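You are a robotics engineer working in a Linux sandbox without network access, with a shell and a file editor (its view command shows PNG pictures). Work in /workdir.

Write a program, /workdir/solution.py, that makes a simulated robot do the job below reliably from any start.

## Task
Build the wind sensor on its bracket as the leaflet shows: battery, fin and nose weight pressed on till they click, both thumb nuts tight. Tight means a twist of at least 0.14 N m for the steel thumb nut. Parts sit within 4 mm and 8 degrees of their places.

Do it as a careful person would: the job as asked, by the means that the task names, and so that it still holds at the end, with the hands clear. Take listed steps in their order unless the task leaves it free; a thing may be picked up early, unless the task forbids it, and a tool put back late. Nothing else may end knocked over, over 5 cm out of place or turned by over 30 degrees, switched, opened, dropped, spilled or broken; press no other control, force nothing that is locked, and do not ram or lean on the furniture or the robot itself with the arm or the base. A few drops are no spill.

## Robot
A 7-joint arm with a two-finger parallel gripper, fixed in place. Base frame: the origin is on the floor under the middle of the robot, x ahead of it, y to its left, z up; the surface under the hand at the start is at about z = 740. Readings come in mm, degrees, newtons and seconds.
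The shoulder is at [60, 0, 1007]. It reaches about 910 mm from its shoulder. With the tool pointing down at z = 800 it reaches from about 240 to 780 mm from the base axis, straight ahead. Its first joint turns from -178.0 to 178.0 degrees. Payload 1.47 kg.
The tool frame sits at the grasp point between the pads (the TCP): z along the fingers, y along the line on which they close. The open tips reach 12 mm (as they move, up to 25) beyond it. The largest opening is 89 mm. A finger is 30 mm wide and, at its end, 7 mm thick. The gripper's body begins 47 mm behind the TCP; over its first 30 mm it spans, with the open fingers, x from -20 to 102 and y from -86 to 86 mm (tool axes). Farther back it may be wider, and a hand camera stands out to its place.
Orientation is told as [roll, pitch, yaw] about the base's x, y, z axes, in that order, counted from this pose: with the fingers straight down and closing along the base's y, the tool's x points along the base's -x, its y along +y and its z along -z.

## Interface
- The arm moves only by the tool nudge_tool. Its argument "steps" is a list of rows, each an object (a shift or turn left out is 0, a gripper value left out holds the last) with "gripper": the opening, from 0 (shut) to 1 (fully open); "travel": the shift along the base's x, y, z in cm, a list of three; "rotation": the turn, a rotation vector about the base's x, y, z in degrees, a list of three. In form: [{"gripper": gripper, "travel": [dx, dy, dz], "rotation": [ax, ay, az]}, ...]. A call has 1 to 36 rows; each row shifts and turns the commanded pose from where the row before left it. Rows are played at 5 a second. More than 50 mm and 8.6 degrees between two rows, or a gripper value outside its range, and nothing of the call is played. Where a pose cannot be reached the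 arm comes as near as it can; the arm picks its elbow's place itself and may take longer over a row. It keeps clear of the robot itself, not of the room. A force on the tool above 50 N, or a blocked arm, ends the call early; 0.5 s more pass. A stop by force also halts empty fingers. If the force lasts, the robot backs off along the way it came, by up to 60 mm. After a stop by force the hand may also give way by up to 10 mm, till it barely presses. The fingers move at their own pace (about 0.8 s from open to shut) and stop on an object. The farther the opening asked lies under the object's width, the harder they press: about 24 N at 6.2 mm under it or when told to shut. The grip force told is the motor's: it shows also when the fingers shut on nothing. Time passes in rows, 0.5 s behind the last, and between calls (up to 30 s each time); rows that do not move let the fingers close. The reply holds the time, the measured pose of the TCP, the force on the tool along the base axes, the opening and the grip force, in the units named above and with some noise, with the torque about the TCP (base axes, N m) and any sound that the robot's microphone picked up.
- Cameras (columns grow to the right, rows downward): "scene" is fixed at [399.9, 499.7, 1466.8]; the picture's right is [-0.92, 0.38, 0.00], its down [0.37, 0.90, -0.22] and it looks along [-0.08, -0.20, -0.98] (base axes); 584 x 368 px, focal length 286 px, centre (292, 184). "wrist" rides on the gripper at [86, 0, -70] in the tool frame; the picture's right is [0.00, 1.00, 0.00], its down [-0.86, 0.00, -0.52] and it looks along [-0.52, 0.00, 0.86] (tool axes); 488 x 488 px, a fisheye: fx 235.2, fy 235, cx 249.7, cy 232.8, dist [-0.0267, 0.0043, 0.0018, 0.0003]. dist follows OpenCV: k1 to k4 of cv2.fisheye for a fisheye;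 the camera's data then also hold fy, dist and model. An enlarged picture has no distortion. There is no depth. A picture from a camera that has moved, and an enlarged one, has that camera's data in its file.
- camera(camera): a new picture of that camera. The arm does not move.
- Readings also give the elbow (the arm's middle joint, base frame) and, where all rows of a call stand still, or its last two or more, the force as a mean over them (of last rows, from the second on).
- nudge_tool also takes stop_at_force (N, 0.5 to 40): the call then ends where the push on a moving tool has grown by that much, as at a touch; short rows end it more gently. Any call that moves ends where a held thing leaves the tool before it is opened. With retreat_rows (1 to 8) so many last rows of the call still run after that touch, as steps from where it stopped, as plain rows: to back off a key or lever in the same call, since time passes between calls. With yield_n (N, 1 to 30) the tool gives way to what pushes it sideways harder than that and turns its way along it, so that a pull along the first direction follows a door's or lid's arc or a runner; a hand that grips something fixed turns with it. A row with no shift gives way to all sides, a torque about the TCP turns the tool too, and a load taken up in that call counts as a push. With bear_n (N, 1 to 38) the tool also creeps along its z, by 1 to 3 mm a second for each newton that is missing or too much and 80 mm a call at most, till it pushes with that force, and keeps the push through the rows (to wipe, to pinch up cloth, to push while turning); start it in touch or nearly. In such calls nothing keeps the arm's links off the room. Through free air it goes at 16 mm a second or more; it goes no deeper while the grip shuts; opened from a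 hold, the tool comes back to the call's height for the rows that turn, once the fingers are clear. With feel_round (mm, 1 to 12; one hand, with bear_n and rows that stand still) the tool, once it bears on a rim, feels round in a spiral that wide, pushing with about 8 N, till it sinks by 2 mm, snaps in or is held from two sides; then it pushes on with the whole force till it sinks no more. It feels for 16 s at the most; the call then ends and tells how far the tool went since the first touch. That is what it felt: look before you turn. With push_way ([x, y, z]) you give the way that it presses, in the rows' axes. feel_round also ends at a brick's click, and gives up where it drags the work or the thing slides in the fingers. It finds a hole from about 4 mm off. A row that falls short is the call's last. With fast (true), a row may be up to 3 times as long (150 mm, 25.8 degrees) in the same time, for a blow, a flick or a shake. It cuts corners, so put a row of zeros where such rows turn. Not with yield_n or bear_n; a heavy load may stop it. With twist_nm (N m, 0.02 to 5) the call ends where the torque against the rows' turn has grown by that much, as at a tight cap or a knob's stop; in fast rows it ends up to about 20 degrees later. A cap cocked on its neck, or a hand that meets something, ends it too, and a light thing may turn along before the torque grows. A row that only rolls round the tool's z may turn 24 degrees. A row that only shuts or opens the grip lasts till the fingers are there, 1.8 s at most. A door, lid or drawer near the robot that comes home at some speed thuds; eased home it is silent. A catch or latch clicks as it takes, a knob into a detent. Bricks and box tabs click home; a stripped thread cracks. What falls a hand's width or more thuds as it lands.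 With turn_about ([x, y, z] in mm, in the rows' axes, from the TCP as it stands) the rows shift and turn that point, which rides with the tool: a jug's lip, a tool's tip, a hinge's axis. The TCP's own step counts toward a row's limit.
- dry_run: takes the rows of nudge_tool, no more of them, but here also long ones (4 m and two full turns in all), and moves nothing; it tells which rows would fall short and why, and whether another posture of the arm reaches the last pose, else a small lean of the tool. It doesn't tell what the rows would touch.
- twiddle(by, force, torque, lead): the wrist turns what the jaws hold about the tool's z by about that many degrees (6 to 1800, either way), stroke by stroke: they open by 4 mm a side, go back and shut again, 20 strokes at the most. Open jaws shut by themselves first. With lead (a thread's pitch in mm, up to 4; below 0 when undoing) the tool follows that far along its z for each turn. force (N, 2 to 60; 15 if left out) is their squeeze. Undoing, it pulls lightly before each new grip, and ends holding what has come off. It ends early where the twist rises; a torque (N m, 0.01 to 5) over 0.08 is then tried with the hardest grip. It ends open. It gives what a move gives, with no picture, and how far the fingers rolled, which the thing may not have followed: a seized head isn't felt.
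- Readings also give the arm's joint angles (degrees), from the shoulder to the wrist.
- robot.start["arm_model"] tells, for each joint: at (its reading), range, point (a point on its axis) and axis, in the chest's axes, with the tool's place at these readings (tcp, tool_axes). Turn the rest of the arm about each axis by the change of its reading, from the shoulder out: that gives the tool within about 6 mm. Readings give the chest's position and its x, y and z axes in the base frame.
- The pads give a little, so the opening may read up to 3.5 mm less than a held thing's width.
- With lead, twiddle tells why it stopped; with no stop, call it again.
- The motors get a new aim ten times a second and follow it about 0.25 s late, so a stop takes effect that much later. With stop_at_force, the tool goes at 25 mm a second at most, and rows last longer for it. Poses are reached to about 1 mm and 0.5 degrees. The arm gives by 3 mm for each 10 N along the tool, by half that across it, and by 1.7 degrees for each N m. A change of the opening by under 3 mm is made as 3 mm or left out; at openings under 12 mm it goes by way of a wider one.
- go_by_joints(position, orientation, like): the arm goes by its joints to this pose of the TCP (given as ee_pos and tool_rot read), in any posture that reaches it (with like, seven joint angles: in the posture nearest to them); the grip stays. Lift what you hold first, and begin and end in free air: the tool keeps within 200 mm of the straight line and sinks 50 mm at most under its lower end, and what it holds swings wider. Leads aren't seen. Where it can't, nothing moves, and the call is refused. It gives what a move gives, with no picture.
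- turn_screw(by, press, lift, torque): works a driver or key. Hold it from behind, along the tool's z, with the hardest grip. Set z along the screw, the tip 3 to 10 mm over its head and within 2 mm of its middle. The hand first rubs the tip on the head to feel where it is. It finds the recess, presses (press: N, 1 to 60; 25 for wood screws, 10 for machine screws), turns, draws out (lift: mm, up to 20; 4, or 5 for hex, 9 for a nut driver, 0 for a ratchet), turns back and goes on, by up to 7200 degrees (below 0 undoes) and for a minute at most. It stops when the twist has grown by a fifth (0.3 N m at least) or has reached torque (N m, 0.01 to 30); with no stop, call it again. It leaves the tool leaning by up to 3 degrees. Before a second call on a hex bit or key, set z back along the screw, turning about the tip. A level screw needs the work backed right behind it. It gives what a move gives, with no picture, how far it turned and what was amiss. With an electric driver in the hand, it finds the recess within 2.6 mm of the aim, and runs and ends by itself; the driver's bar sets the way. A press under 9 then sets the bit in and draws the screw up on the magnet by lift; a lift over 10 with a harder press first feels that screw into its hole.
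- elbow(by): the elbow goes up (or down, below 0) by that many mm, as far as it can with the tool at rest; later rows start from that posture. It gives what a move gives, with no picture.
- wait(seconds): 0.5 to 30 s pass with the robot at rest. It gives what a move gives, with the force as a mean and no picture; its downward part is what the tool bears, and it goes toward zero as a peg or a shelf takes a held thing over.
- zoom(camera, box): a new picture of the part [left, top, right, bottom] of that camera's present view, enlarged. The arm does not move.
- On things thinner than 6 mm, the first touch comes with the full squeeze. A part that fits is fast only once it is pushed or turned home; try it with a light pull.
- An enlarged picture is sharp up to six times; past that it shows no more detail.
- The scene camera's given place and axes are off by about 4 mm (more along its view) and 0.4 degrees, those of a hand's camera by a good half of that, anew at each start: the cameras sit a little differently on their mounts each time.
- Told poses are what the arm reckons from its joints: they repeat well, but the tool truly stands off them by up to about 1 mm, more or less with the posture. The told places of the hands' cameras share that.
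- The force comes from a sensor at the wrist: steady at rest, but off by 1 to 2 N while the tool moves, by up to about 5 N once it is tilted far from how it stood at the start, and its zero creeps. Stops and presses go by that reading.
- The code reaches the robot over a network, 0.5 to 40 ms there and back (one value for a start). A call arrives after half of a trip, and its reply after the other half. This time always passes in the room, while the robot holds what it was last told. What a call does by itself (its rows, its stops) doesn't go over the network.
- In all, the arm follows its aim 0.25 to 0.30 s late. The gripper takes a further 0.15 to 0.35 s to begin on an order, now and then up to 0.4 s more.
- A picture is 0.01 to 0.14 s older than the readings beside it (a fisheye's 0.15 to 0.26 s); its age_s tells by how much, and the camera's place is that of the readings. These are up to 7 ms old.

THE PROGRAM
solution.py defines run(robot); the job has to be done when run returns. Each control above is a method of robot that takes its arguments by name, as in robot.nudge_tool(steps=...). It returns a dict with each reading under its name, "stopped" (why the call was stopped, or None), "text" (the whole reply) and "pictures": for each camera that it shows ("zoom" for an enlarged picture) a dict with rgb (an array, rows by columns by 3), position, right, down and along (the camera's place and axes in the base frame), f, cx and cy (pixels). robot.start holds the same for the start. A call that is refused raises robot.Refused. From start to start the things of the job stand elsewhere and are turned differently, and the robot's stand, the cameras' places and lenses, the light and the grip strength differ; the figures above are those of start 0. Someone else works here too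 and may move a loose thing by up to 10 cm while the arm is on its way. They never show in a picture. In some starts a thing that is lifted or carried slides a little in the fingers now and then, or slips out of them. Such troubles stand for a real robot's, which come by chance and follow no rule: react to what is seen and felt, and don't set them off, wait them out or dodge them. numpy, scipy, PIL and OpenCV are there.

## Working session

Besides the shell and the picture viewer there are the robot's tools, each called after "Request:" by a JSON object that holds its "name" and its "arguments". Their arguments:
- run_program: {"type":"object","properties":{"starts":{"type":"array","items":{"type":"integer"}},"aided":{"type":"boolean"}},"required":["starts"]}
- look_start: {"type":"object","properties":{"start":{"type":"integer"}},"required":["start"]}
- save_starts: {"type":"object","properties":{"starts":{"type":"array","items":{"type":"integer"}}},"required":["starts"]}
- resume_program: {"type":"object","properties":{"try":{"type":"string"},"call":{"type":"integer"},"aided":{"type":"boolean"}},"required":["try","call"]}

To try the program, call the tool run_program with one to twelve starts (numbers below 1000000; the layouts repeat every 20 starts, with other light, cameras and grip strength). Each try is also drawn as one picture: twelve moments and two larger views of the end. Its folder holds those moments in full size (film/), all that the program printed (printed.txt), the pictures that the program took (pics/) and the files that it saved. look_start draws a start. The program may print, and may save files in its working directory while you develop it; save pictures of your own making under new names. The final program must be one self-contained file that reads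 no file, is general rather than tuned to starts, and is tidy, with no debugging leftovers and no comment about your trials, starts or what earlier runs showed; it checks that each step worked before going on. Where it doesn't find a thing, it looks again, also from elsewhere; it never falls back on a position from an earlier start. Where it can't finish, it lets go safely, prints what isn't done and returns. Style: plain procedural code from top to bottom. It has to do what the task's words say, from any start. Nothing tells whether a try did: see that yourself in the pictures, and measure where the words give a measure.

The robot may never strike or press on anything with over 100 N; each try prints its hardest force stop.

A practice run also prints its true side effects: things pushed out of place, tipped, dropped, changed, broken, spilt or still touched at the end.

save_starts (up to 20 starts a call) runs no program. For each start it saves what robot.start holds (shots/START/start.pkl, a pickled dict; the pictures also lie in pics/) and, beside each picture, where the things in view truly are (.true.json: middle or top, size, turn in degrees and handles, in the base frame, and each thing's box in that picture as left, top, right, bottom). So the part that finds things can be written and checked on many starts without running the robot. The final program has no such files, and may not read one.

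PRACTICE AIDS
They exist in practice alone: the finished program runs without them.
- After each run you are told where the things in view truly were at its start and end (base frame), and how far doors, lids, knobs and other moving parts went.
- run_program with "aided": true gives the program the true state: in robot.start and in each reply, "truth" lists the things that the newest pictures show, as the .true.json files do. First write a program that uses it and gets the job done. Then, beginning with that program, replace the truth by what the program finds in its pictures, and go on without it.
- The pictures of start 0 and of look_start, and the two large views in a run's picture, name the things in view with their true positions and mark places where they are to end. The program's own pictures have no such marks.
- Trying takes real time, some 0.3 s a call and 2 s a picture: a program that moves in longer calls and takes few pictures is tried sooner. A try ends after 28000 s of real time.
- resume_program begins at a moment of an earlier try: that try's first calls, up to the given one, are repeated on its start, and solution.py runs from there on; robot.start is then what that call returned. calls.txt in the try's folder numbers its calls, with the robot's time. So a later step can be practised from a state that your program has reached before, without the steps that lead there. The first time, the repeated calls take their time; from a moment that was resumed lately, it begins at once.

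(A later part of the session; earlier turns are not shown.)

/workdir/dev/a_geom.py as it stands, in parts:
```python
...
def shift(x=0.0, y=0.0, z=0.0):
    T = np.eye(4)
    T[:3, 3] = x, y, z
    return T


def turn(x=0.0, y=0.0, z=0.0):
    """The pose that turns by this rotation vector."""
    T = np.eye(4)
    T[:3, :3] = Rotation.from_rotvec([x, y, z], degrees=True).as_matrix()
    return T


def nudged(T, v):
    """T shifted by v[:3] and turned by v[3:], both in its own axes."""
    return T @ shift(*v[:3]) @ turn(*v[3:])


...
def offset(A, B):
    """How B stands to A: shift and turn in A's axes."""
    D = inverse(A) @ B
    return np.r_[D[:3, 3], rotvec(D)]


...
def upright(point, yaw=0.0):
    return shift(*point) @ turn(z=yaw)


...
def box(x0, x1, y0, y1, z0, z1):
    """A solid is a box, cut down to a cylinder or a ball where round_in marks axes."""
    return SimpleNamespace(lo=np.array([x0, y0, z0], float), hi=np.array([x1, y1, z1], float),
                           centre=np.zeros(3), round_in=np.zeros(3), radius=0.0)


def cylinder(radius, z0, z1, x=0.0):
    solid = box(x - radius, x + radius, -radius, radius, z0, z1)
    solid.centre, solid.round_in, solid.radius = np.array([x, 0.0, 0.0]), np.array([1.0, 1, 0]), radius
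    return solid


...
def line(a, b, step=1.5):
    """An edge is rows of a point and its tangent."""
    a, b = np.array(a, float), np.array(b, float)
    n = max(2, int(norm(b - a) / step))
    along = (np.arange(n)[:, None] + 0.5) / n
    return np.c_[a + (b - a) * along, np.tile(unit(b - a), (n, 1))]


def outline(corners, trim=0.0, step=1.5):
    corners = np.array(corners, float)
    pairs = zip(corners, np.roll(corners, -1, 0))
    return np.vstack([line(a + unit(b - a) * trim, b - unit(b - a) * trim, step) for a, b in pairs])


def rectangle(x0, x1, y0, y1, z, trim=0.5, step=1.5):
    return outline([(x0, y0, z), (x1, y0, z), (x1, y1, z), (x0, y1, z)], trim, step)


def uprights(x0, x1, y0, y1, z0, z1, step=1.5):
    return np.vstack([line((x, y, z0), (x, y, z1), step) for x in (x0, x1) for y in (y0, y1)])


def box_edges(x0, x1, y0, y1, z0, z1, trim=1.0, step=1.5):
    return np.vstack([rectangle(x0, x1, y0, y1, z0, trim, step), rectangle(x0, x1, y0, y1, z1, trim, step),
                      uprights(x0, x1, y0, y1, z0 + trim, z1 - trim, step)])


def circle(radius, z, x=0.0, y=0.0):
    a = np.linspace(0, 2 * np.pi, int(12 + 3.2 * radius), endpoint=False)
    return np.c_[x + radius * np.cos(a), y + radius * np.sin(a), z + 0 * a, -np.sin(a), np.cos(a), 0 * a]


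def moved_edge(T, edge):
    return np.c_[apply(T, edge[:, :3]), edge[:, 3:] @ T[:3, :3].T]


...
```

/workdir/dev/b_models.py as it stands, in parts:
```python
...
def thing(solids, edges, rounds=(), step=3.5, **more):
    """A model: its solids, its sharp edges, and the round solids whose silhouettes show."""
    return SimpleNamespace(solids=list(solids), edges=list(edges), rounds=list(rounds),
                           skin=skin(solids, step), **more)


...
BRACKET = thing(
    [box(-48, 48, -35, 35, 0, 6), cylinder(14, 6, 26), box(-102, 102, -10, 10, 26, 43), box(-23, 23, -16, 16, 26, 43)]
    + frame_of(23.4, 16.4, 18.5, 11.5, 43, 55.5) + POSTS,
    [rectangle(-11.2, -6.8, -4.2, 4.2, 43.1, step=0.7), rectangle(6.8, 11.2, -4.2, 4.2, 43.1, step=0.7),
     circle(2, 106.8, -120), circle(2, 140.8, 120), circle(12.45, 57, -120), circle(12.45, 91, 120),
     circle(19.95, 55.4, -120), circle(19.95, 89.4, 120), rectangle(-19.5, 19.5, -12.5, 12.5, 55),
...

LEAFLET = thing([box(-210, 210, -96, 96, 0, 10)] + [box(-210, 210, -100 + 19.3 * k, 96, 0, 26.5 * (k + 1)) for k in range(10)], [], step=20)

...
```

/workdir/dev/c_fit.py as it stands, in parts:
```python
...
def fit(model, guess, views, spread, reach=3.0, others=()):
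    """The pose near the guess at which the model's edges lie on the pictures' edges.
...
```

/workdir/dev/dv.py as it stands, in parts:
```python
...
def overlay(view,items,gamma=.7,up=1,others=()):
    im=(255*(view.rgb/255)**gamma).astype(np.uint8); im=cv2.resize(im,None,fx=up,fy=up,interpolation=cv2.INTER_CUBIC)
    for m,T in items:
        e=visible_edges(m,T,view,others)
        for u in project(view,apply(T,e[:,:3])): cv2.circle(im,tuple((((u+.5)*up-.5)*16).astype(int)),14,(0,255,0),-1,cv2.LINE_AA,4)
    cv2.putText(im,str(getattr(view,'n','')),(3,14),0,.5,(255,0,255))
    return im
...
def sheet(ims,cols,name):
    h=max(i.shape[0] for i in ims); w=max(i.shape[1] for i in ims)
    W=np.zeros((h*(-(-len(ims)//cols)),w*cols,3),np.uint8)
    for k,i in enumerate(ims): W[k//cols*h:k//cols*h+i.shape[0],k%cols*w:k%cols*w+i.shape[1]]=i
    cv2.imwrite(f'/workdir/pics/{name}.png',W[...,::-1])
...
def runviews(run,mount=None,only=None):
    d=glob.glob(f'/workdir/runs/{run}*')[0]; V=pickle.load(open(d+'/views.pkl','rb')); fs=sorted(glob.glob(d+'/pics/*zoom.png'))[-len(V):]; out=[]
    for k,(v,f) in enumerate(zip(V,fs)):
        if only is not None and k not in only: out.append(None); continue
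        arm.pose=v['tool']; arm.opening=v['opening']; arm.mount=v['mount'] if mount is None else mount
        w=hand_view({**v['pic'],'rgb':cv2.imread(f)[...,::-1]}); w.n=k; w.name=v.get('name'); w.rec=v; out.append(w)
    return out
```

View /workdir/start0/pics/000_scene.png

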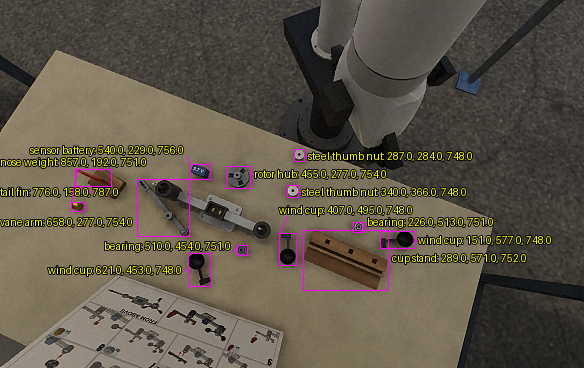

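View /workdir/pics/leaf.png

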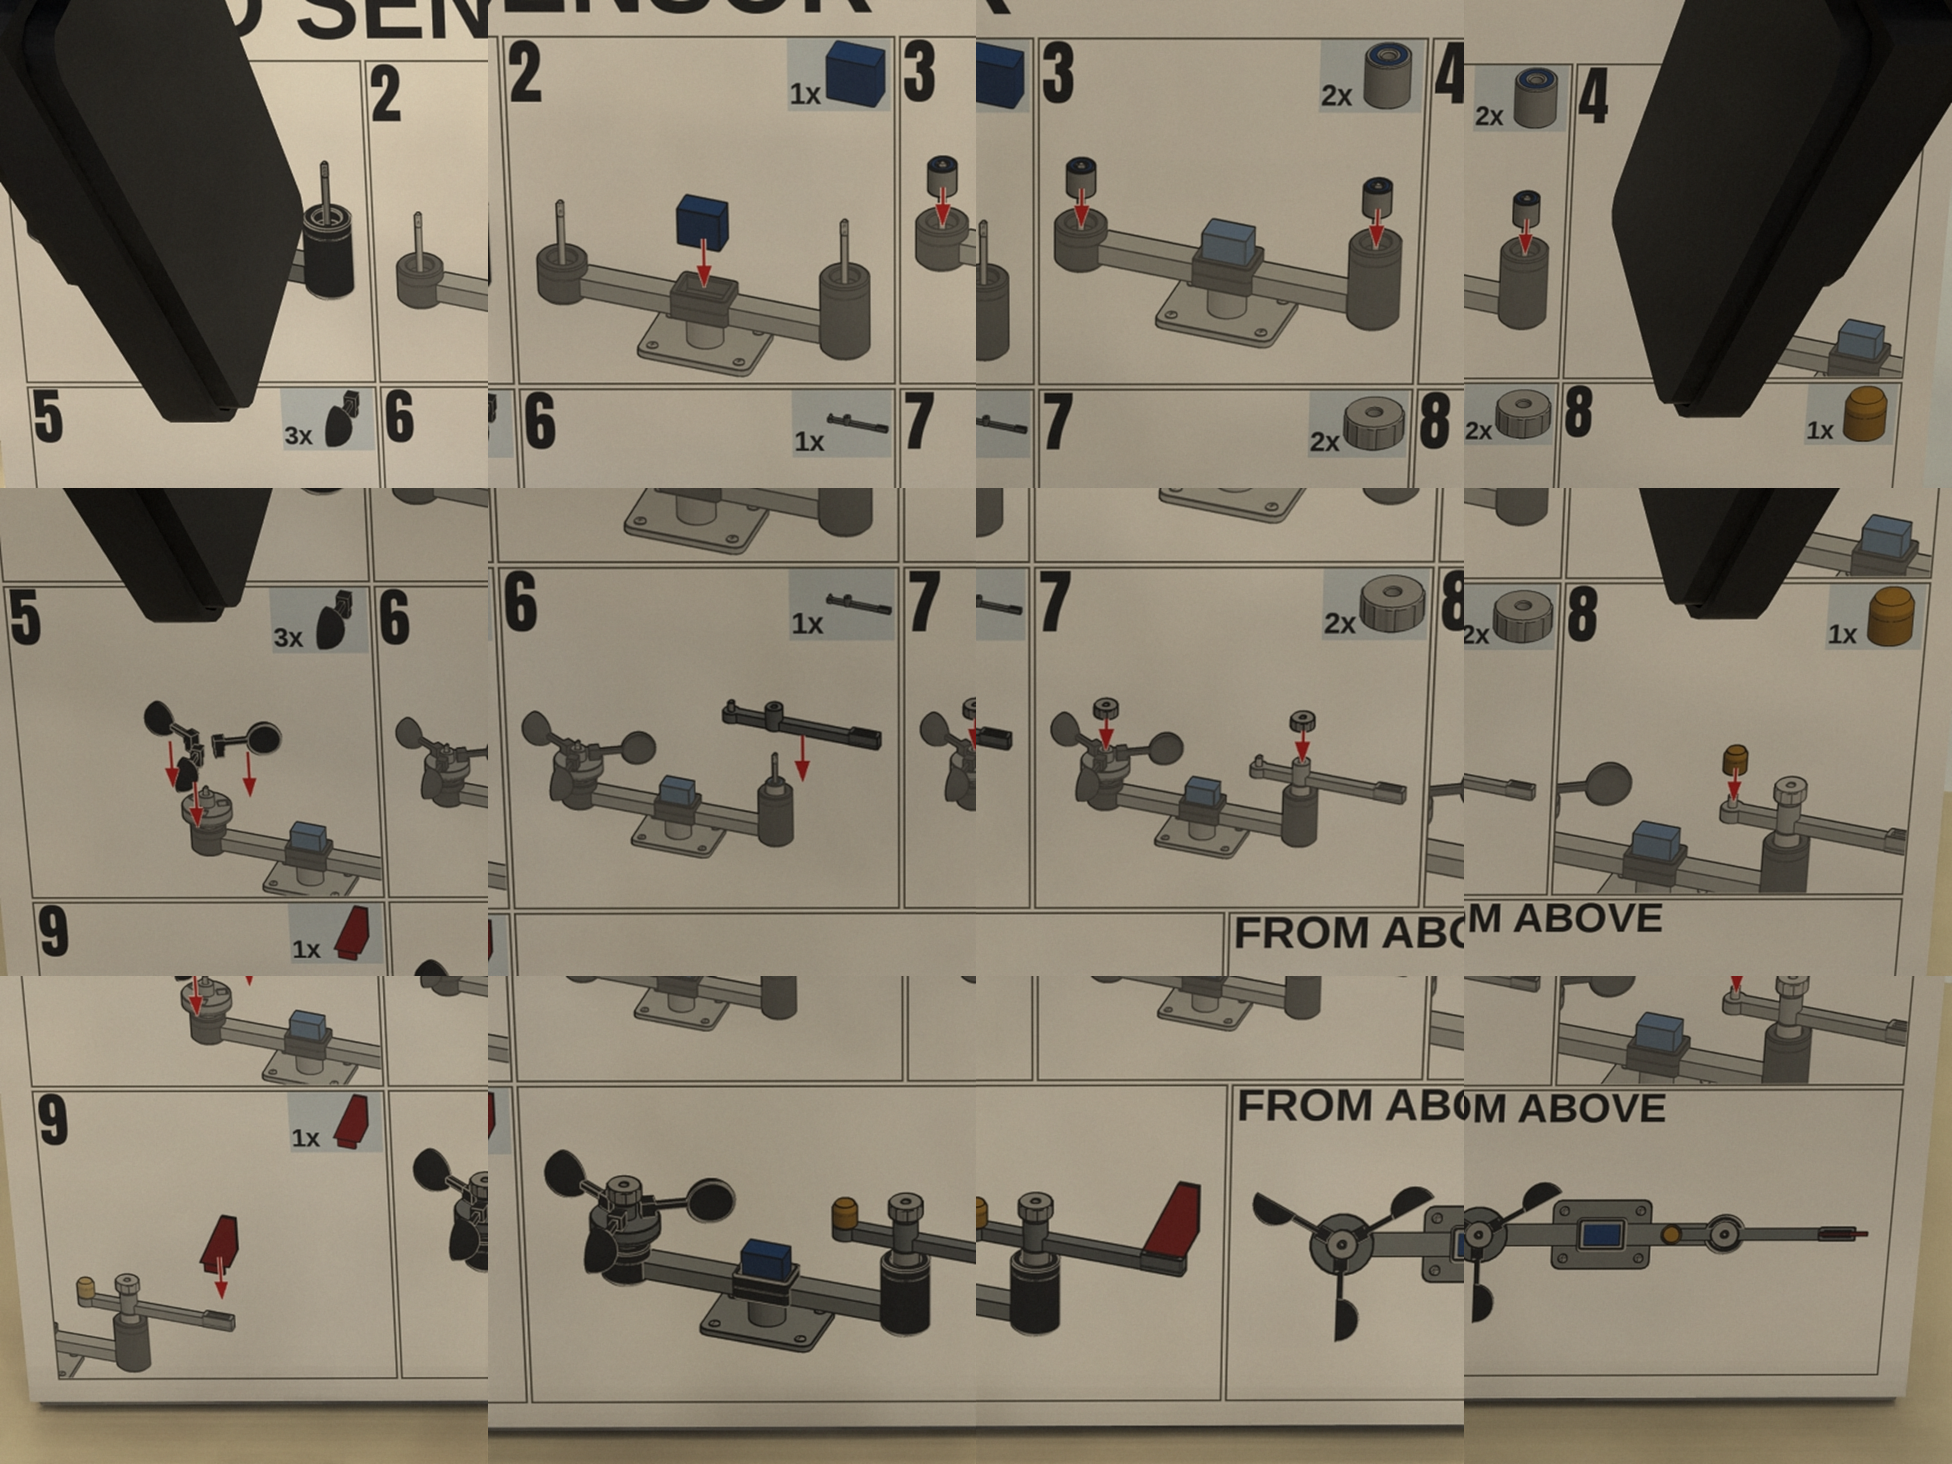

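View /workdir/pics/lay.png

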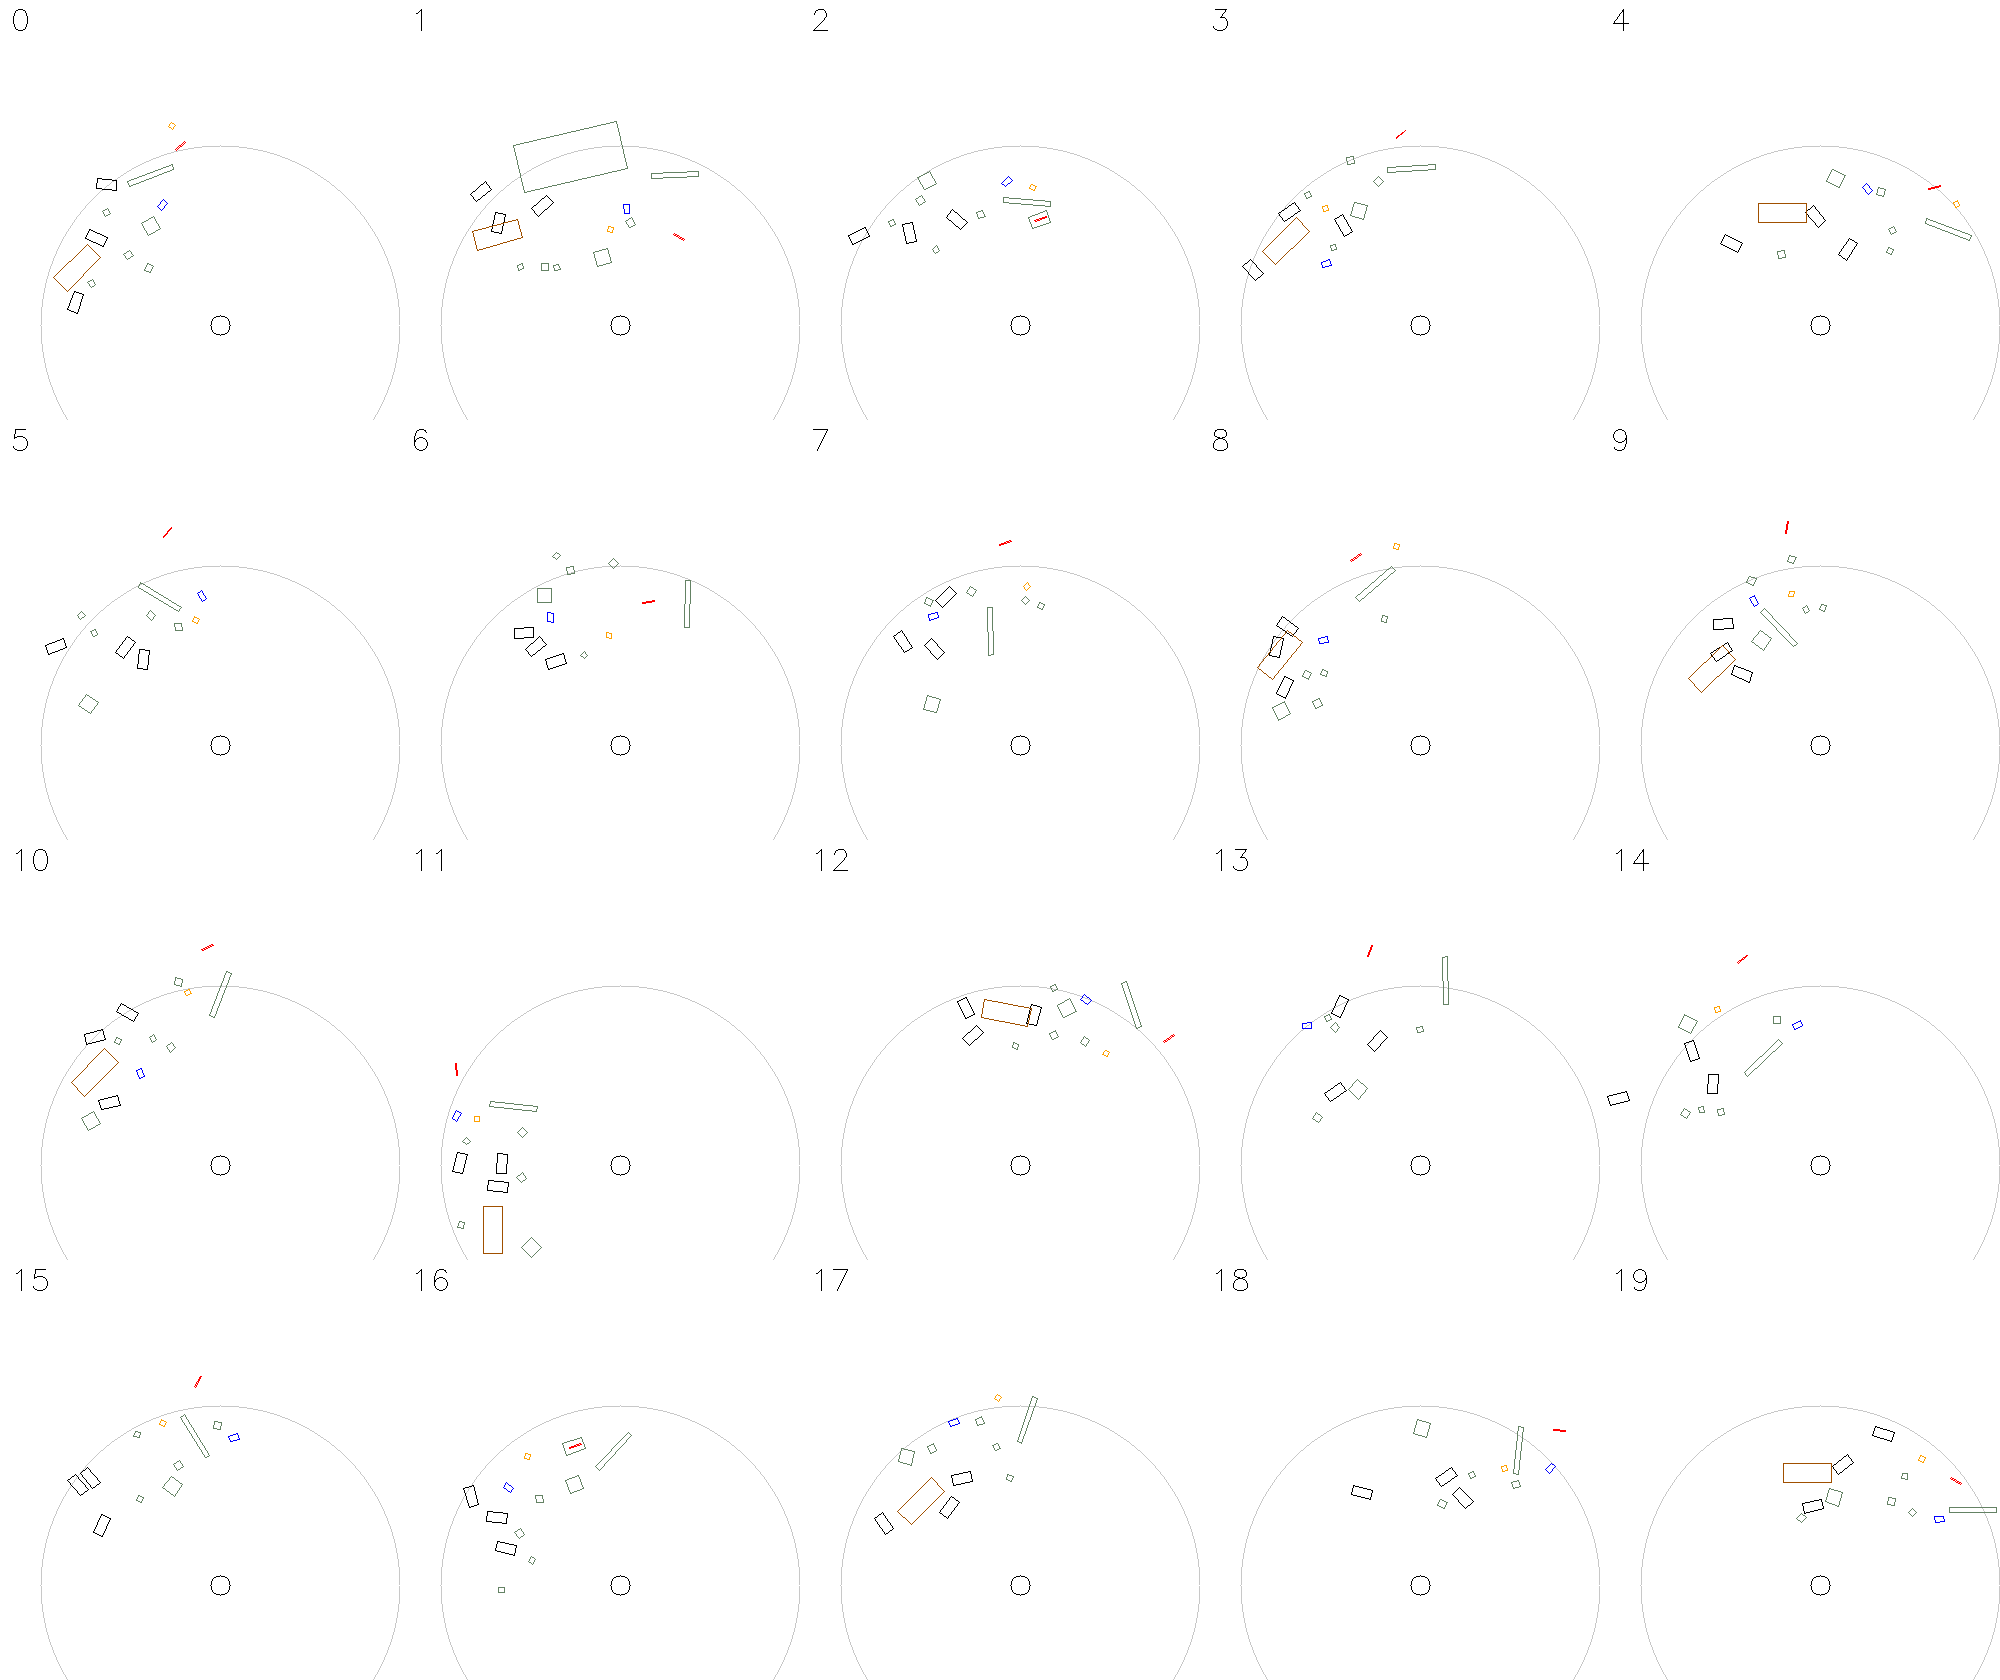

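```bash
cd /workdir/dev; cat > t4.py <<'E'
from dv import *
V=runviews('007',only=range(0,10))
sheet([overlay(v,[],gamma=.45) for v in V[:10]],4,'m1')
E
python3 t4.py
```

```text
(no output)
```

View /workdir/pics/m1.png

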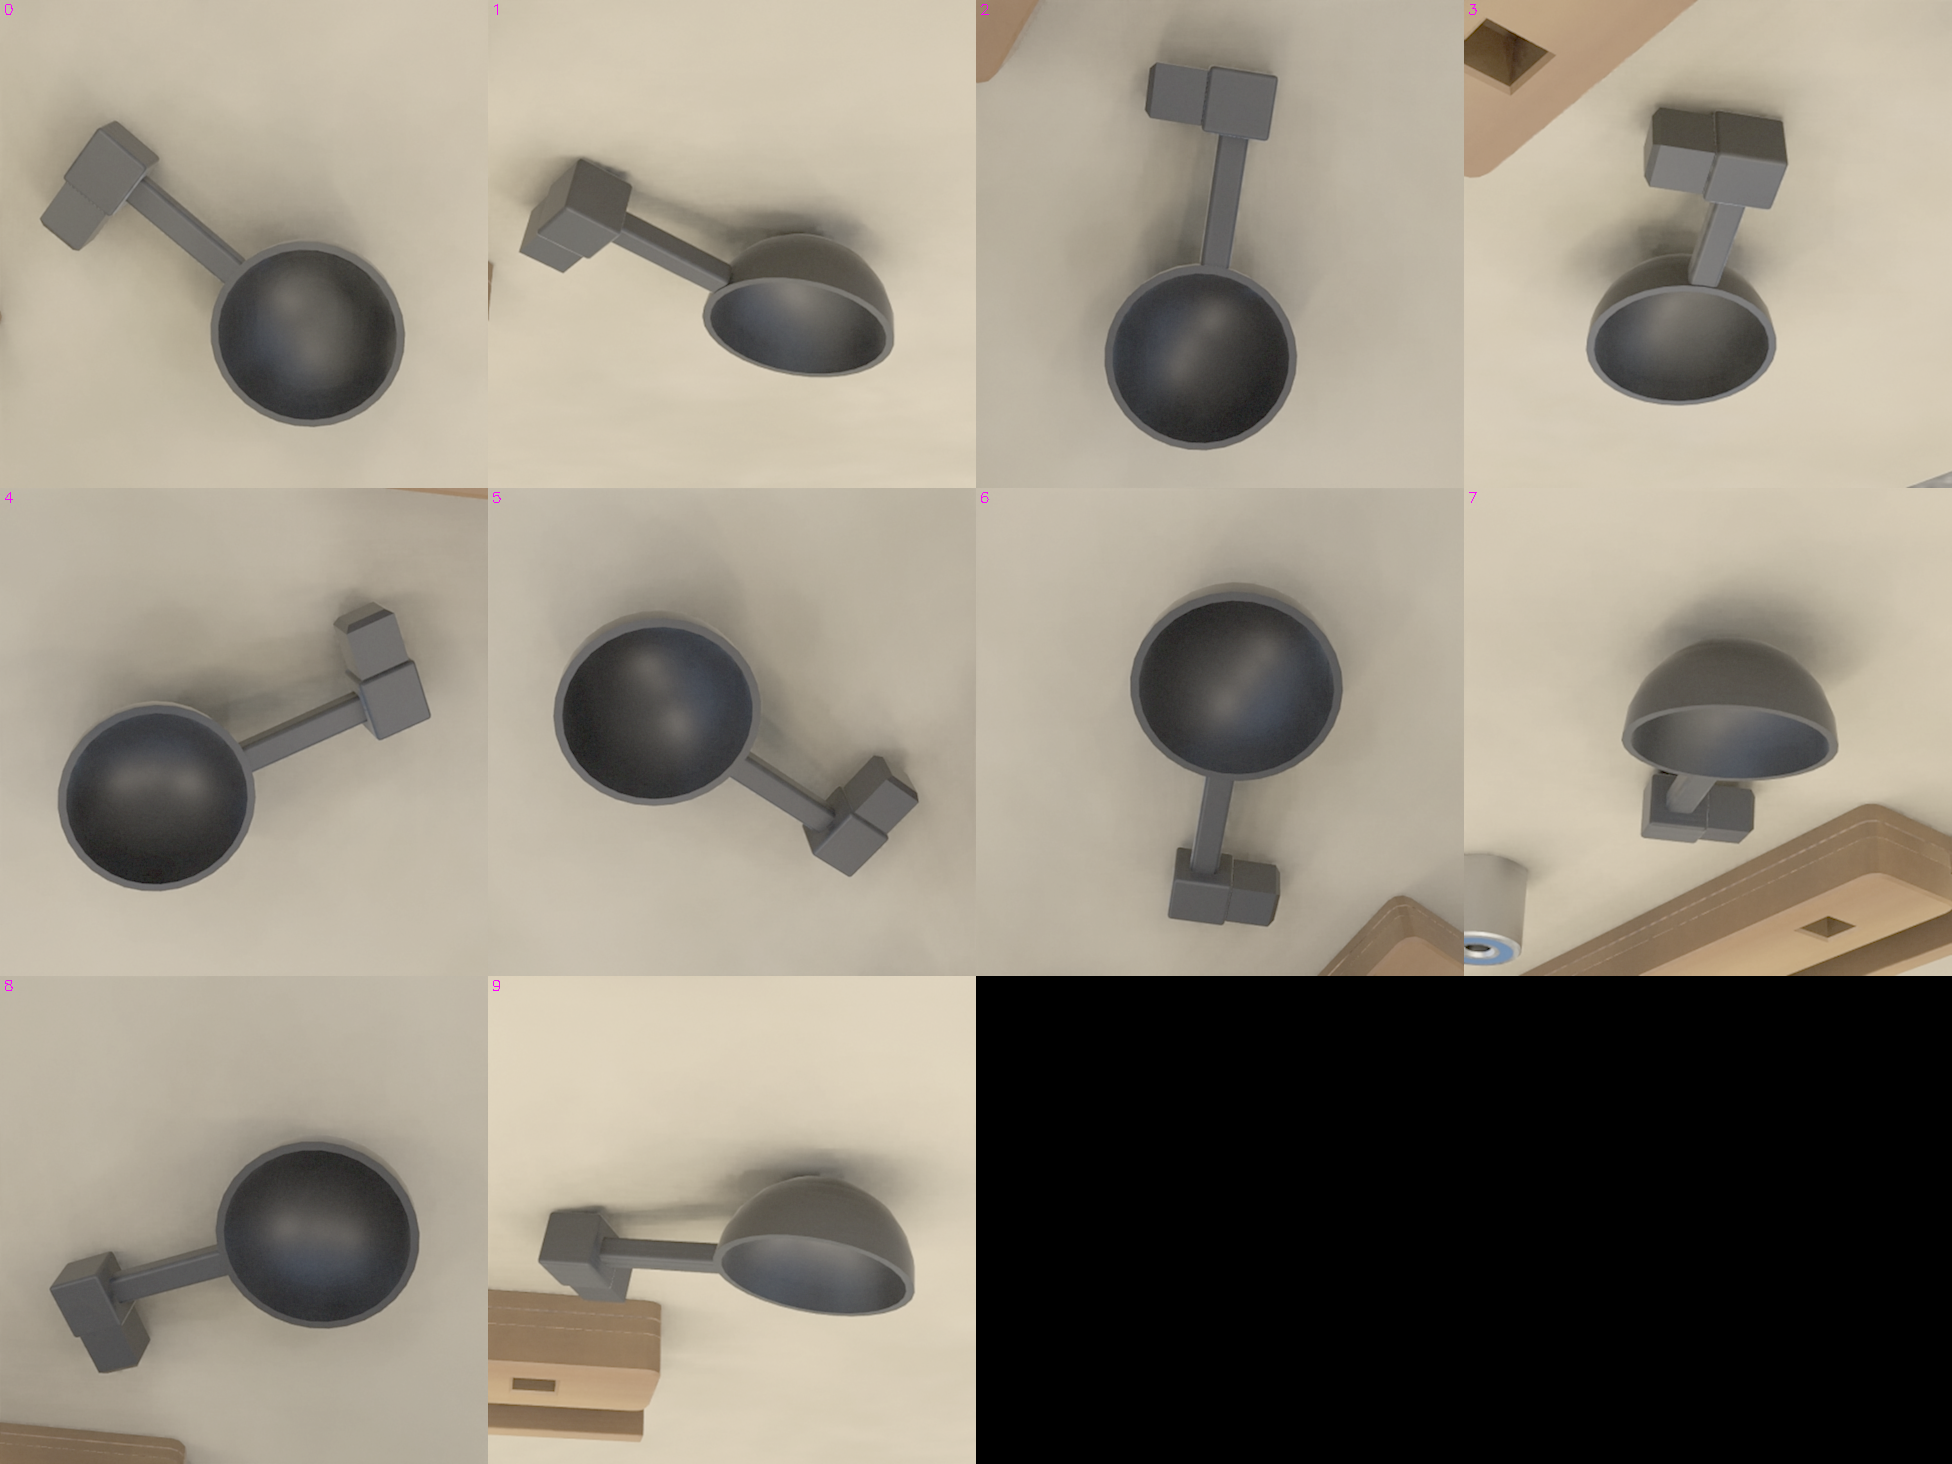

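```bash
cd /workdir/dev; cat > t4.py <<'E'
from dv import *
V=runviews('007',only=[40,41,49,50,52,60,61,63,71,72,74,81,84,85,86,108,109,110,111,112,114,10,13,14])
sheet([overlay(v,[],gamma=.55)[::1,::1] for v in V if v],5,'m1')
E
python3 t4.py
```

```text
(no output)
```

View /workdir/pics/m1.png

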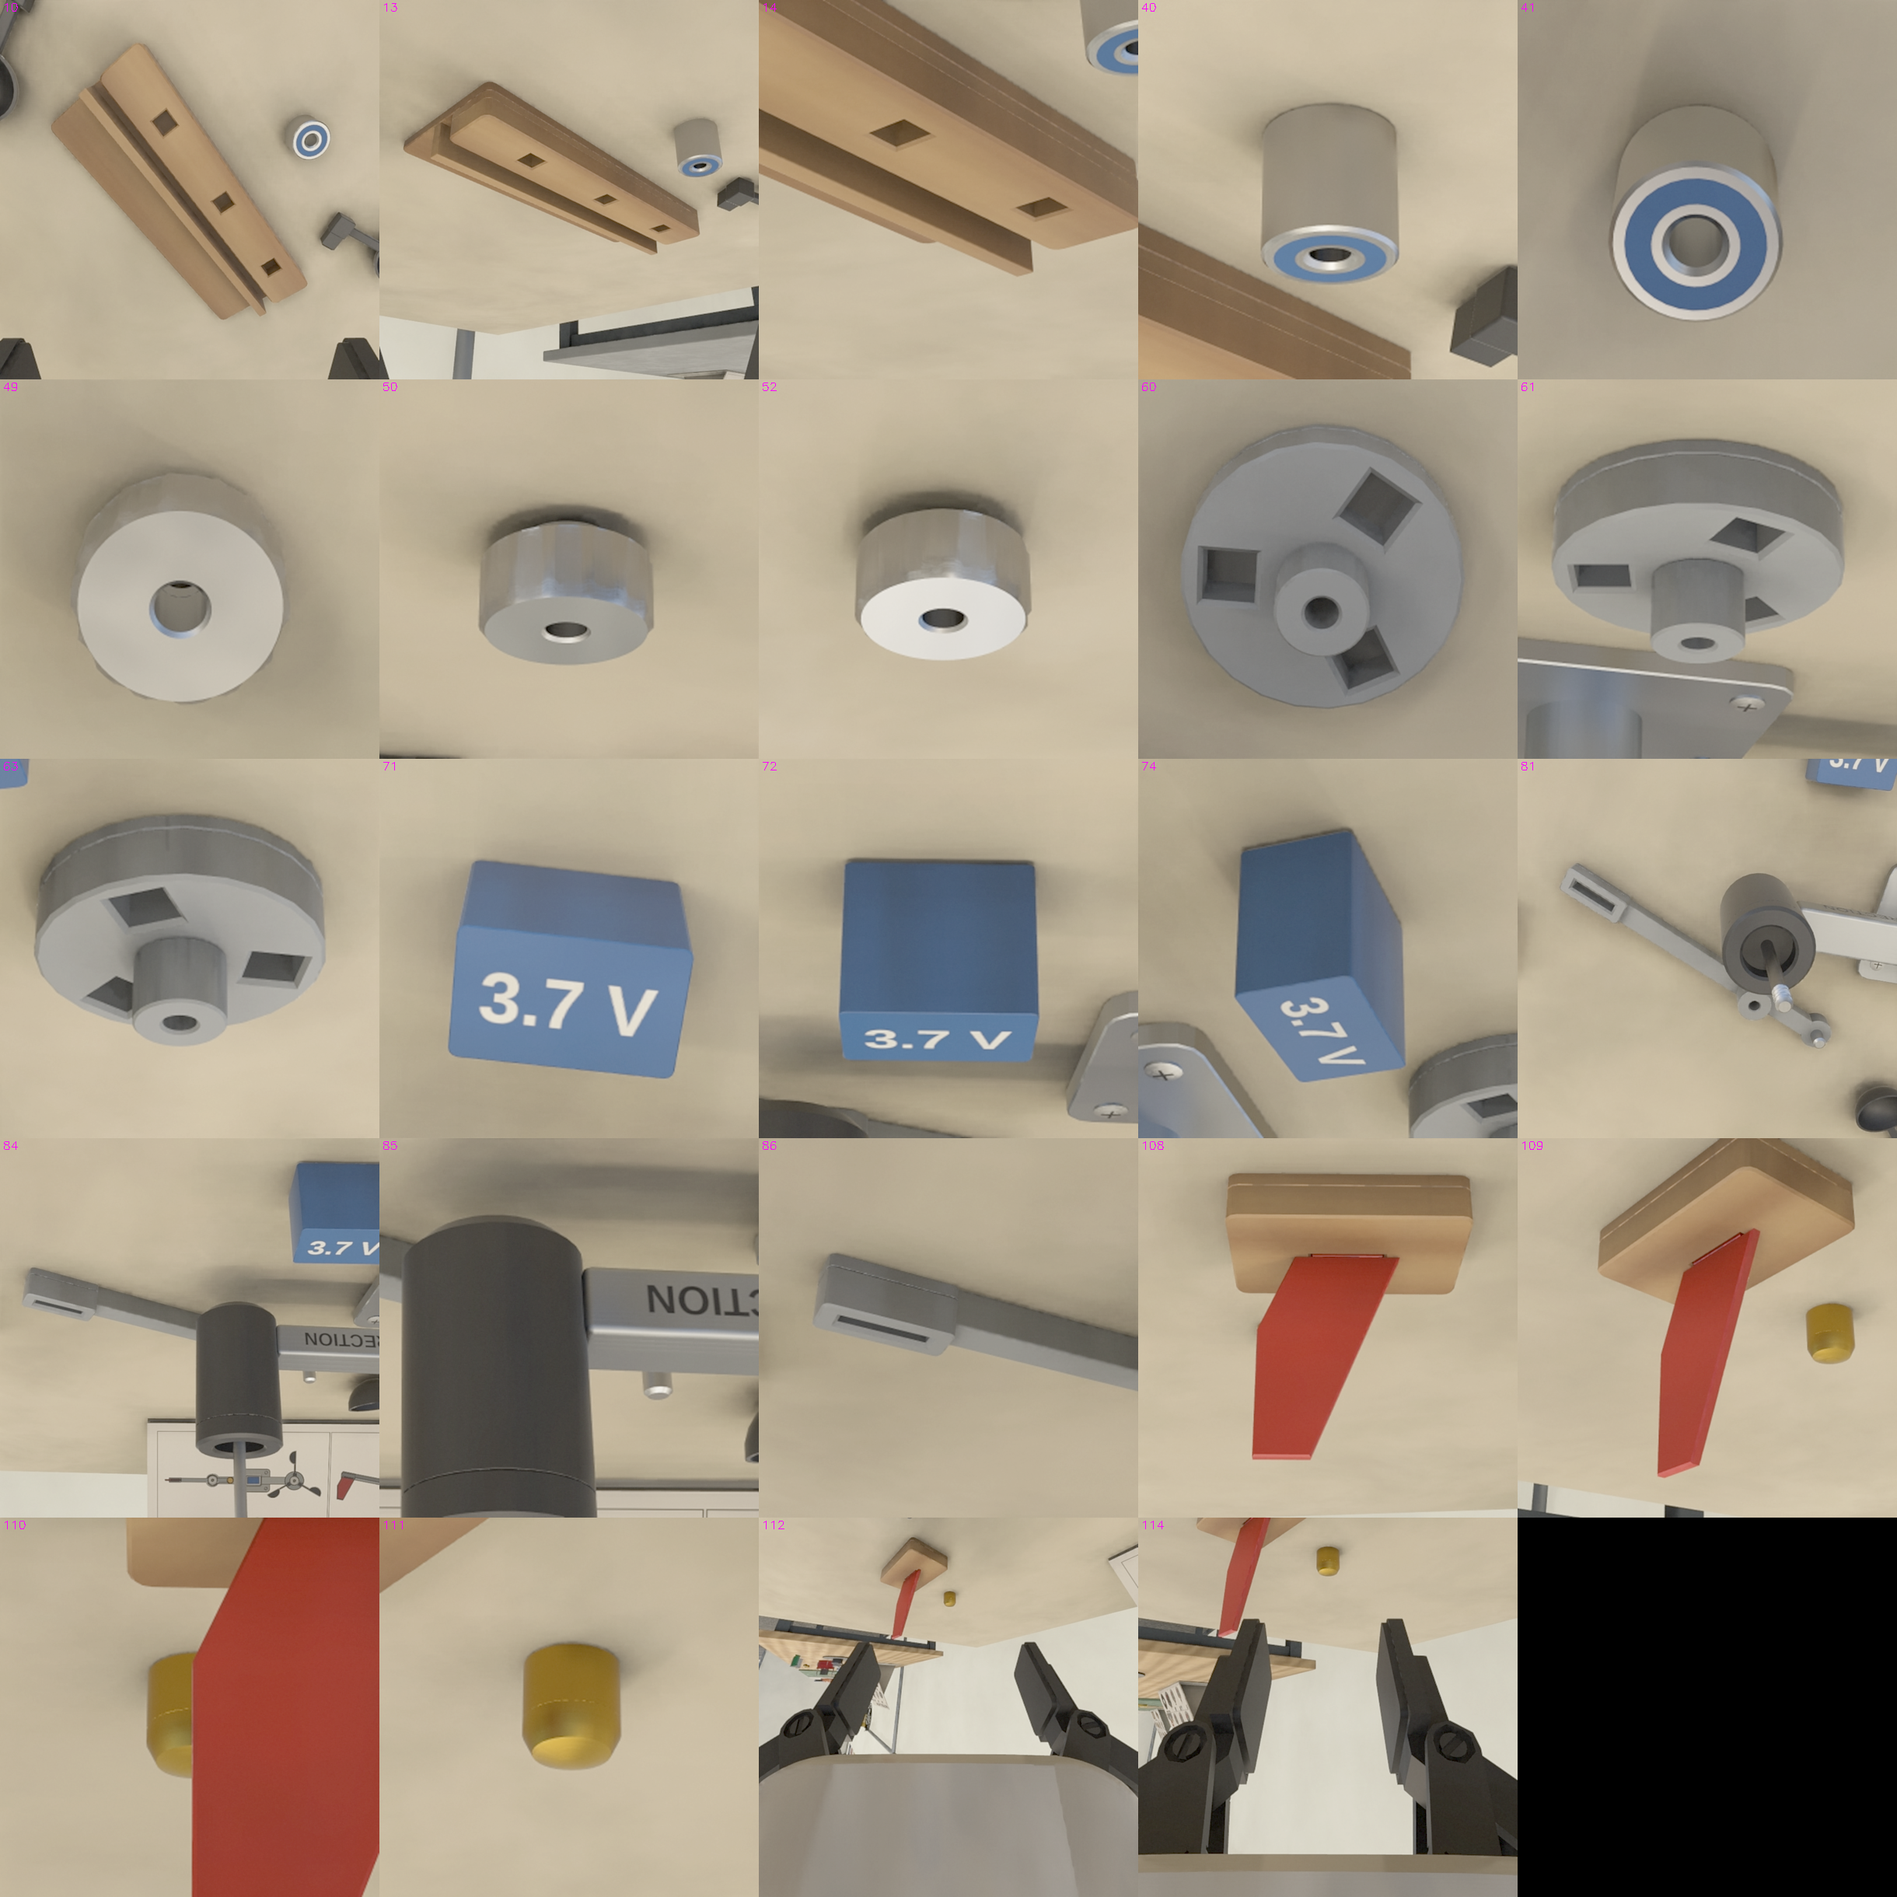

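```bash
cd /workdir/dev; python3 - <<'E'
s=open('b_models.py').read()
a=s.index('LEAFLET = ')
new='''def round_thing(steps, circles, **more):
    """A turned part: (radius, foot, top) of each step, and (radius, height) of each circular edge."""
    solids = [cylinder(*step) for step in steps]
    return thing(solids, [circle(*c) for c in circles], solids, **more)


def square_socket(x, z):
    return [rectangle(x - 6.25, x + 6.25, -6.25, 6.25, z, step=1), rectangle(x - 5.3, x + 5.3, -5.3, 5.3, z - 1, step=1)]


BATTERY = thing([box(-18, 18, -11, 11, 0, 32)], [box_edges(-17.8, 17.8, -10.8, 10.8, 0.2, 31.9, 1.5)])
BEARING = round_thing([(11, 0, 21.2)], [(9, 22), (5.6, 22), (3.3, 21), (10.9, 21.2), (10.8, 0.5)])
NUT = round_thing([(13.6, 3, 15.5)], [(12.9, 16), (3.9, 16), (3.2, 15.3), (13.6, 3)])
NUT.solids.append(cylinder(8, 0, 3))
NOSE = round_thing([(10, 0, 18)], [(7, 22), (9.9, 0.3)])
NOSE.solids.append(cylinder(7, 18, 22))

HUB = round_thing([(27.9, 0, 13.5), (9, 14, 28)], [(27.7, 13.7), (27.7, 0.3), (8.9, 28), (3.3, 27.5), (9, 14)])
HUB.edges += [moved_edge(turn(z=a), e) for a in (30, 150, 270) for e in square_socket(18.5, 14)]

VANE_ROUNDS = [cylinder(10, 0, 28), cylinder(9, 0, 10, -50), cylinder(3.7, 10, 24, -50)]
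VANE = thing(VANE_ROUNDS + [box(-42, 94, -6, 6, 0, 10), box(94, 130, -7, 7, 0, 16)],
             [circle(9.9, 28), circle(3.3, 27.5), circle(9, 10, -50), circle(2.7, 24, -50), circle(9, 0, -50),
              rectangle(98.75, 125.25, -3.25, 3.25, 16, step=1), box_edges(94, 130, -7, 7, 0, 16, 2)]
             + [np.vstack([line((a, y, z), (b, y, z), 2.5) for y in (-6, 6) for a, b in ((-42, -10), (10, 93))]) for z in (0, 10)],
             VANE_ROUNDS)

FIN_OUTLINE = [(-18, 0), (18, 0), (30, 27), (30, 72), (12, 72)]
FIN = thing([box(-12, 12, -2, 2, -12, 0)] + [box(-18 + (z + 6) / 2.4, min(30, 18 + (z + 6) / 2.25), -2, 2, z, z + 12) for z in range(0, 72, 12)],
            [outline([(x, y, z) for x, z in FIN_OUTLINE], 1) for y in (-2, 2)])
FIN_STAND = thing([box(-40, 40, -25, 25, 0, 17)], [rectangle(-39.8, 39.8, -24.8, 24.8, z, 5, 2.5) for z in (0.3, 16.8)])

BOWL = box(32, 72, -3, 17, -13, 27)
BOWL.centre, BOWL.round_in, BOWL.radius = np.array([52.0, -3, 7]), np.ones(3), 20.0
RIM = shift(*BOWL.centre) @ turn(x=90)
CUP = thing([box(-6, 6, -6, 6, 0, 14), box(-5, 5, -5, 5, -11, 0), box(6, 33, -3, 3, 4, 10), BOWL],
            [box_edges(-5.9, 5.9, -5.9, 5.9, 0.1, 13.9, step=1), uprights(-5, 5, -5, 5, -9.5, -0.5, 1), rectangle(-4, 4, -4, 4, -11, step=1),
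             np.vstack([line((7, y, z), (31, y, z)) for y in (-2.8, 2.8) for z in (4.2, 9.8)]),
             moved_edge(RIM, circle(19.9, 0)), moved_edge(RIM, circle(18.2, 0))], [BOWL])
CUP_STAND = thing([box(-95, 95, -38, 38, 0, 5), box(-95, 95, -38, -8, 0, 20), box(-95, 95, -1, 5, 0, 23.5)],
                  [rectangle(-95, 95, -38, 38, 0.3, 5, 4), rectangle(-95, 95, -38, -8, 20, 5, 4), rectangle(-95, 95, -1, 5, 23.5, 1, 4)]
                  + [moved_edge(shift(y=-23), square_socket(x, 20)[0]) for x in (-65, -5, 55)], step=5)

'''
open('b_models.py','w').write(s[:a]+new+s[a:])
E
cat > t5.py <<'E'
from dv import *
mount=nudged(np.eye(4),[2.0,-0.5,0.6,0.03,-0.3,0.05])
V=runviews('007',mount)
def lying(c,yaw): # cup from truth
    return upright(c,yaw)@turn(y=-10.5)@turn(x=-90)@shift(-33,-5.5,-7)
O={'cup':(CUP,lying((151,577,748),162),range(0,10),[3,3,3,5,5,5]),
'stand':(CUP_STAND,upright((289,571,740),-45),range(10,40),[3,3,.5,0,0,2]),
'bearing':(BEARING,upright((226,513,740)),range(40,49),[3,3,.5,0,0,0]),
'nut':(NUT,upright((340,366,740)),range(49,60),[3,3,.5,0,0,0]),
'hub':(HUB,upright((455,277,740),-60),range(60,71),[3,3,.5,0,0,2]),
'battery':(BATTERY,upright((540,229,740),139),range(71,81),[3,3,.5,0,0,2]),
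'vane':(VANE,upright((658,277,740),-69)@shift(-36),range(81,108),[3,3,.5,0,0,2]),
'fin':(FIN,upright((776,158,757),-53)@shift(-6),range(108,110),[3,3,.5,0,0,2]),
'fstand':(FIN_STAND,upright((776,158,740),-53)@shift(-6),range(108,110),[3,3,.5,0,0,2]),
'nose':(NOSE,upright((857,192,740)),range(109,112),[3,3,.5,0,0,0])}
B=upright((530.5,347.7,740),-44.8)
if __name__=='__main__':
  ims=[];P={}
  for n,(m,T,r,sp) in O.items():
    vs=[V[k] for k in r]
    T2,s=fit(m,T,vs,sp,3,[(BRACKET.solids,B)]); P[n]=T2
    print(n,offset(T,T2),s)
    ims+=[overlay(v,[(m,T2)],.55) for v in vs[:2]]
  sheet(ims,5,'m1'); pickle.dump(P,open('p7.pkl','wb'))
E
python3 t5.py
```

```text
cup [ 0.53 -0.23 -0.8   0.24 -0.08 -0.97] 0.715428
stand [-1.01 -0.12  0.65  0.    0.    0.08] 0.5242929
bearing [-0.44 -0.13  0.23  0.    0.    0.  ] 0.7050704
nut [-0.05  0.83  0.81  0.    0.    0.  ] 0.7738211
hub [-0.26  0.57  0.57  0.    0.    0.29] 0.64333886
battery [ 0.11 -0.35  1.17  0.    0.   -0.6 ] 0.63936967
vane [-0.08  0.2   1.55  0.    0.    0.07] 0.5273539
fin [-0.71  0.53  0.66  0.    0.    1.01] 0.8534039
fstand [-0.61  0.73  0.17  0.    0.   -0.45] 0.7836334
nose [-0.5   0.94  0.16  0.    0.    0.  ] 0.49567035
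```

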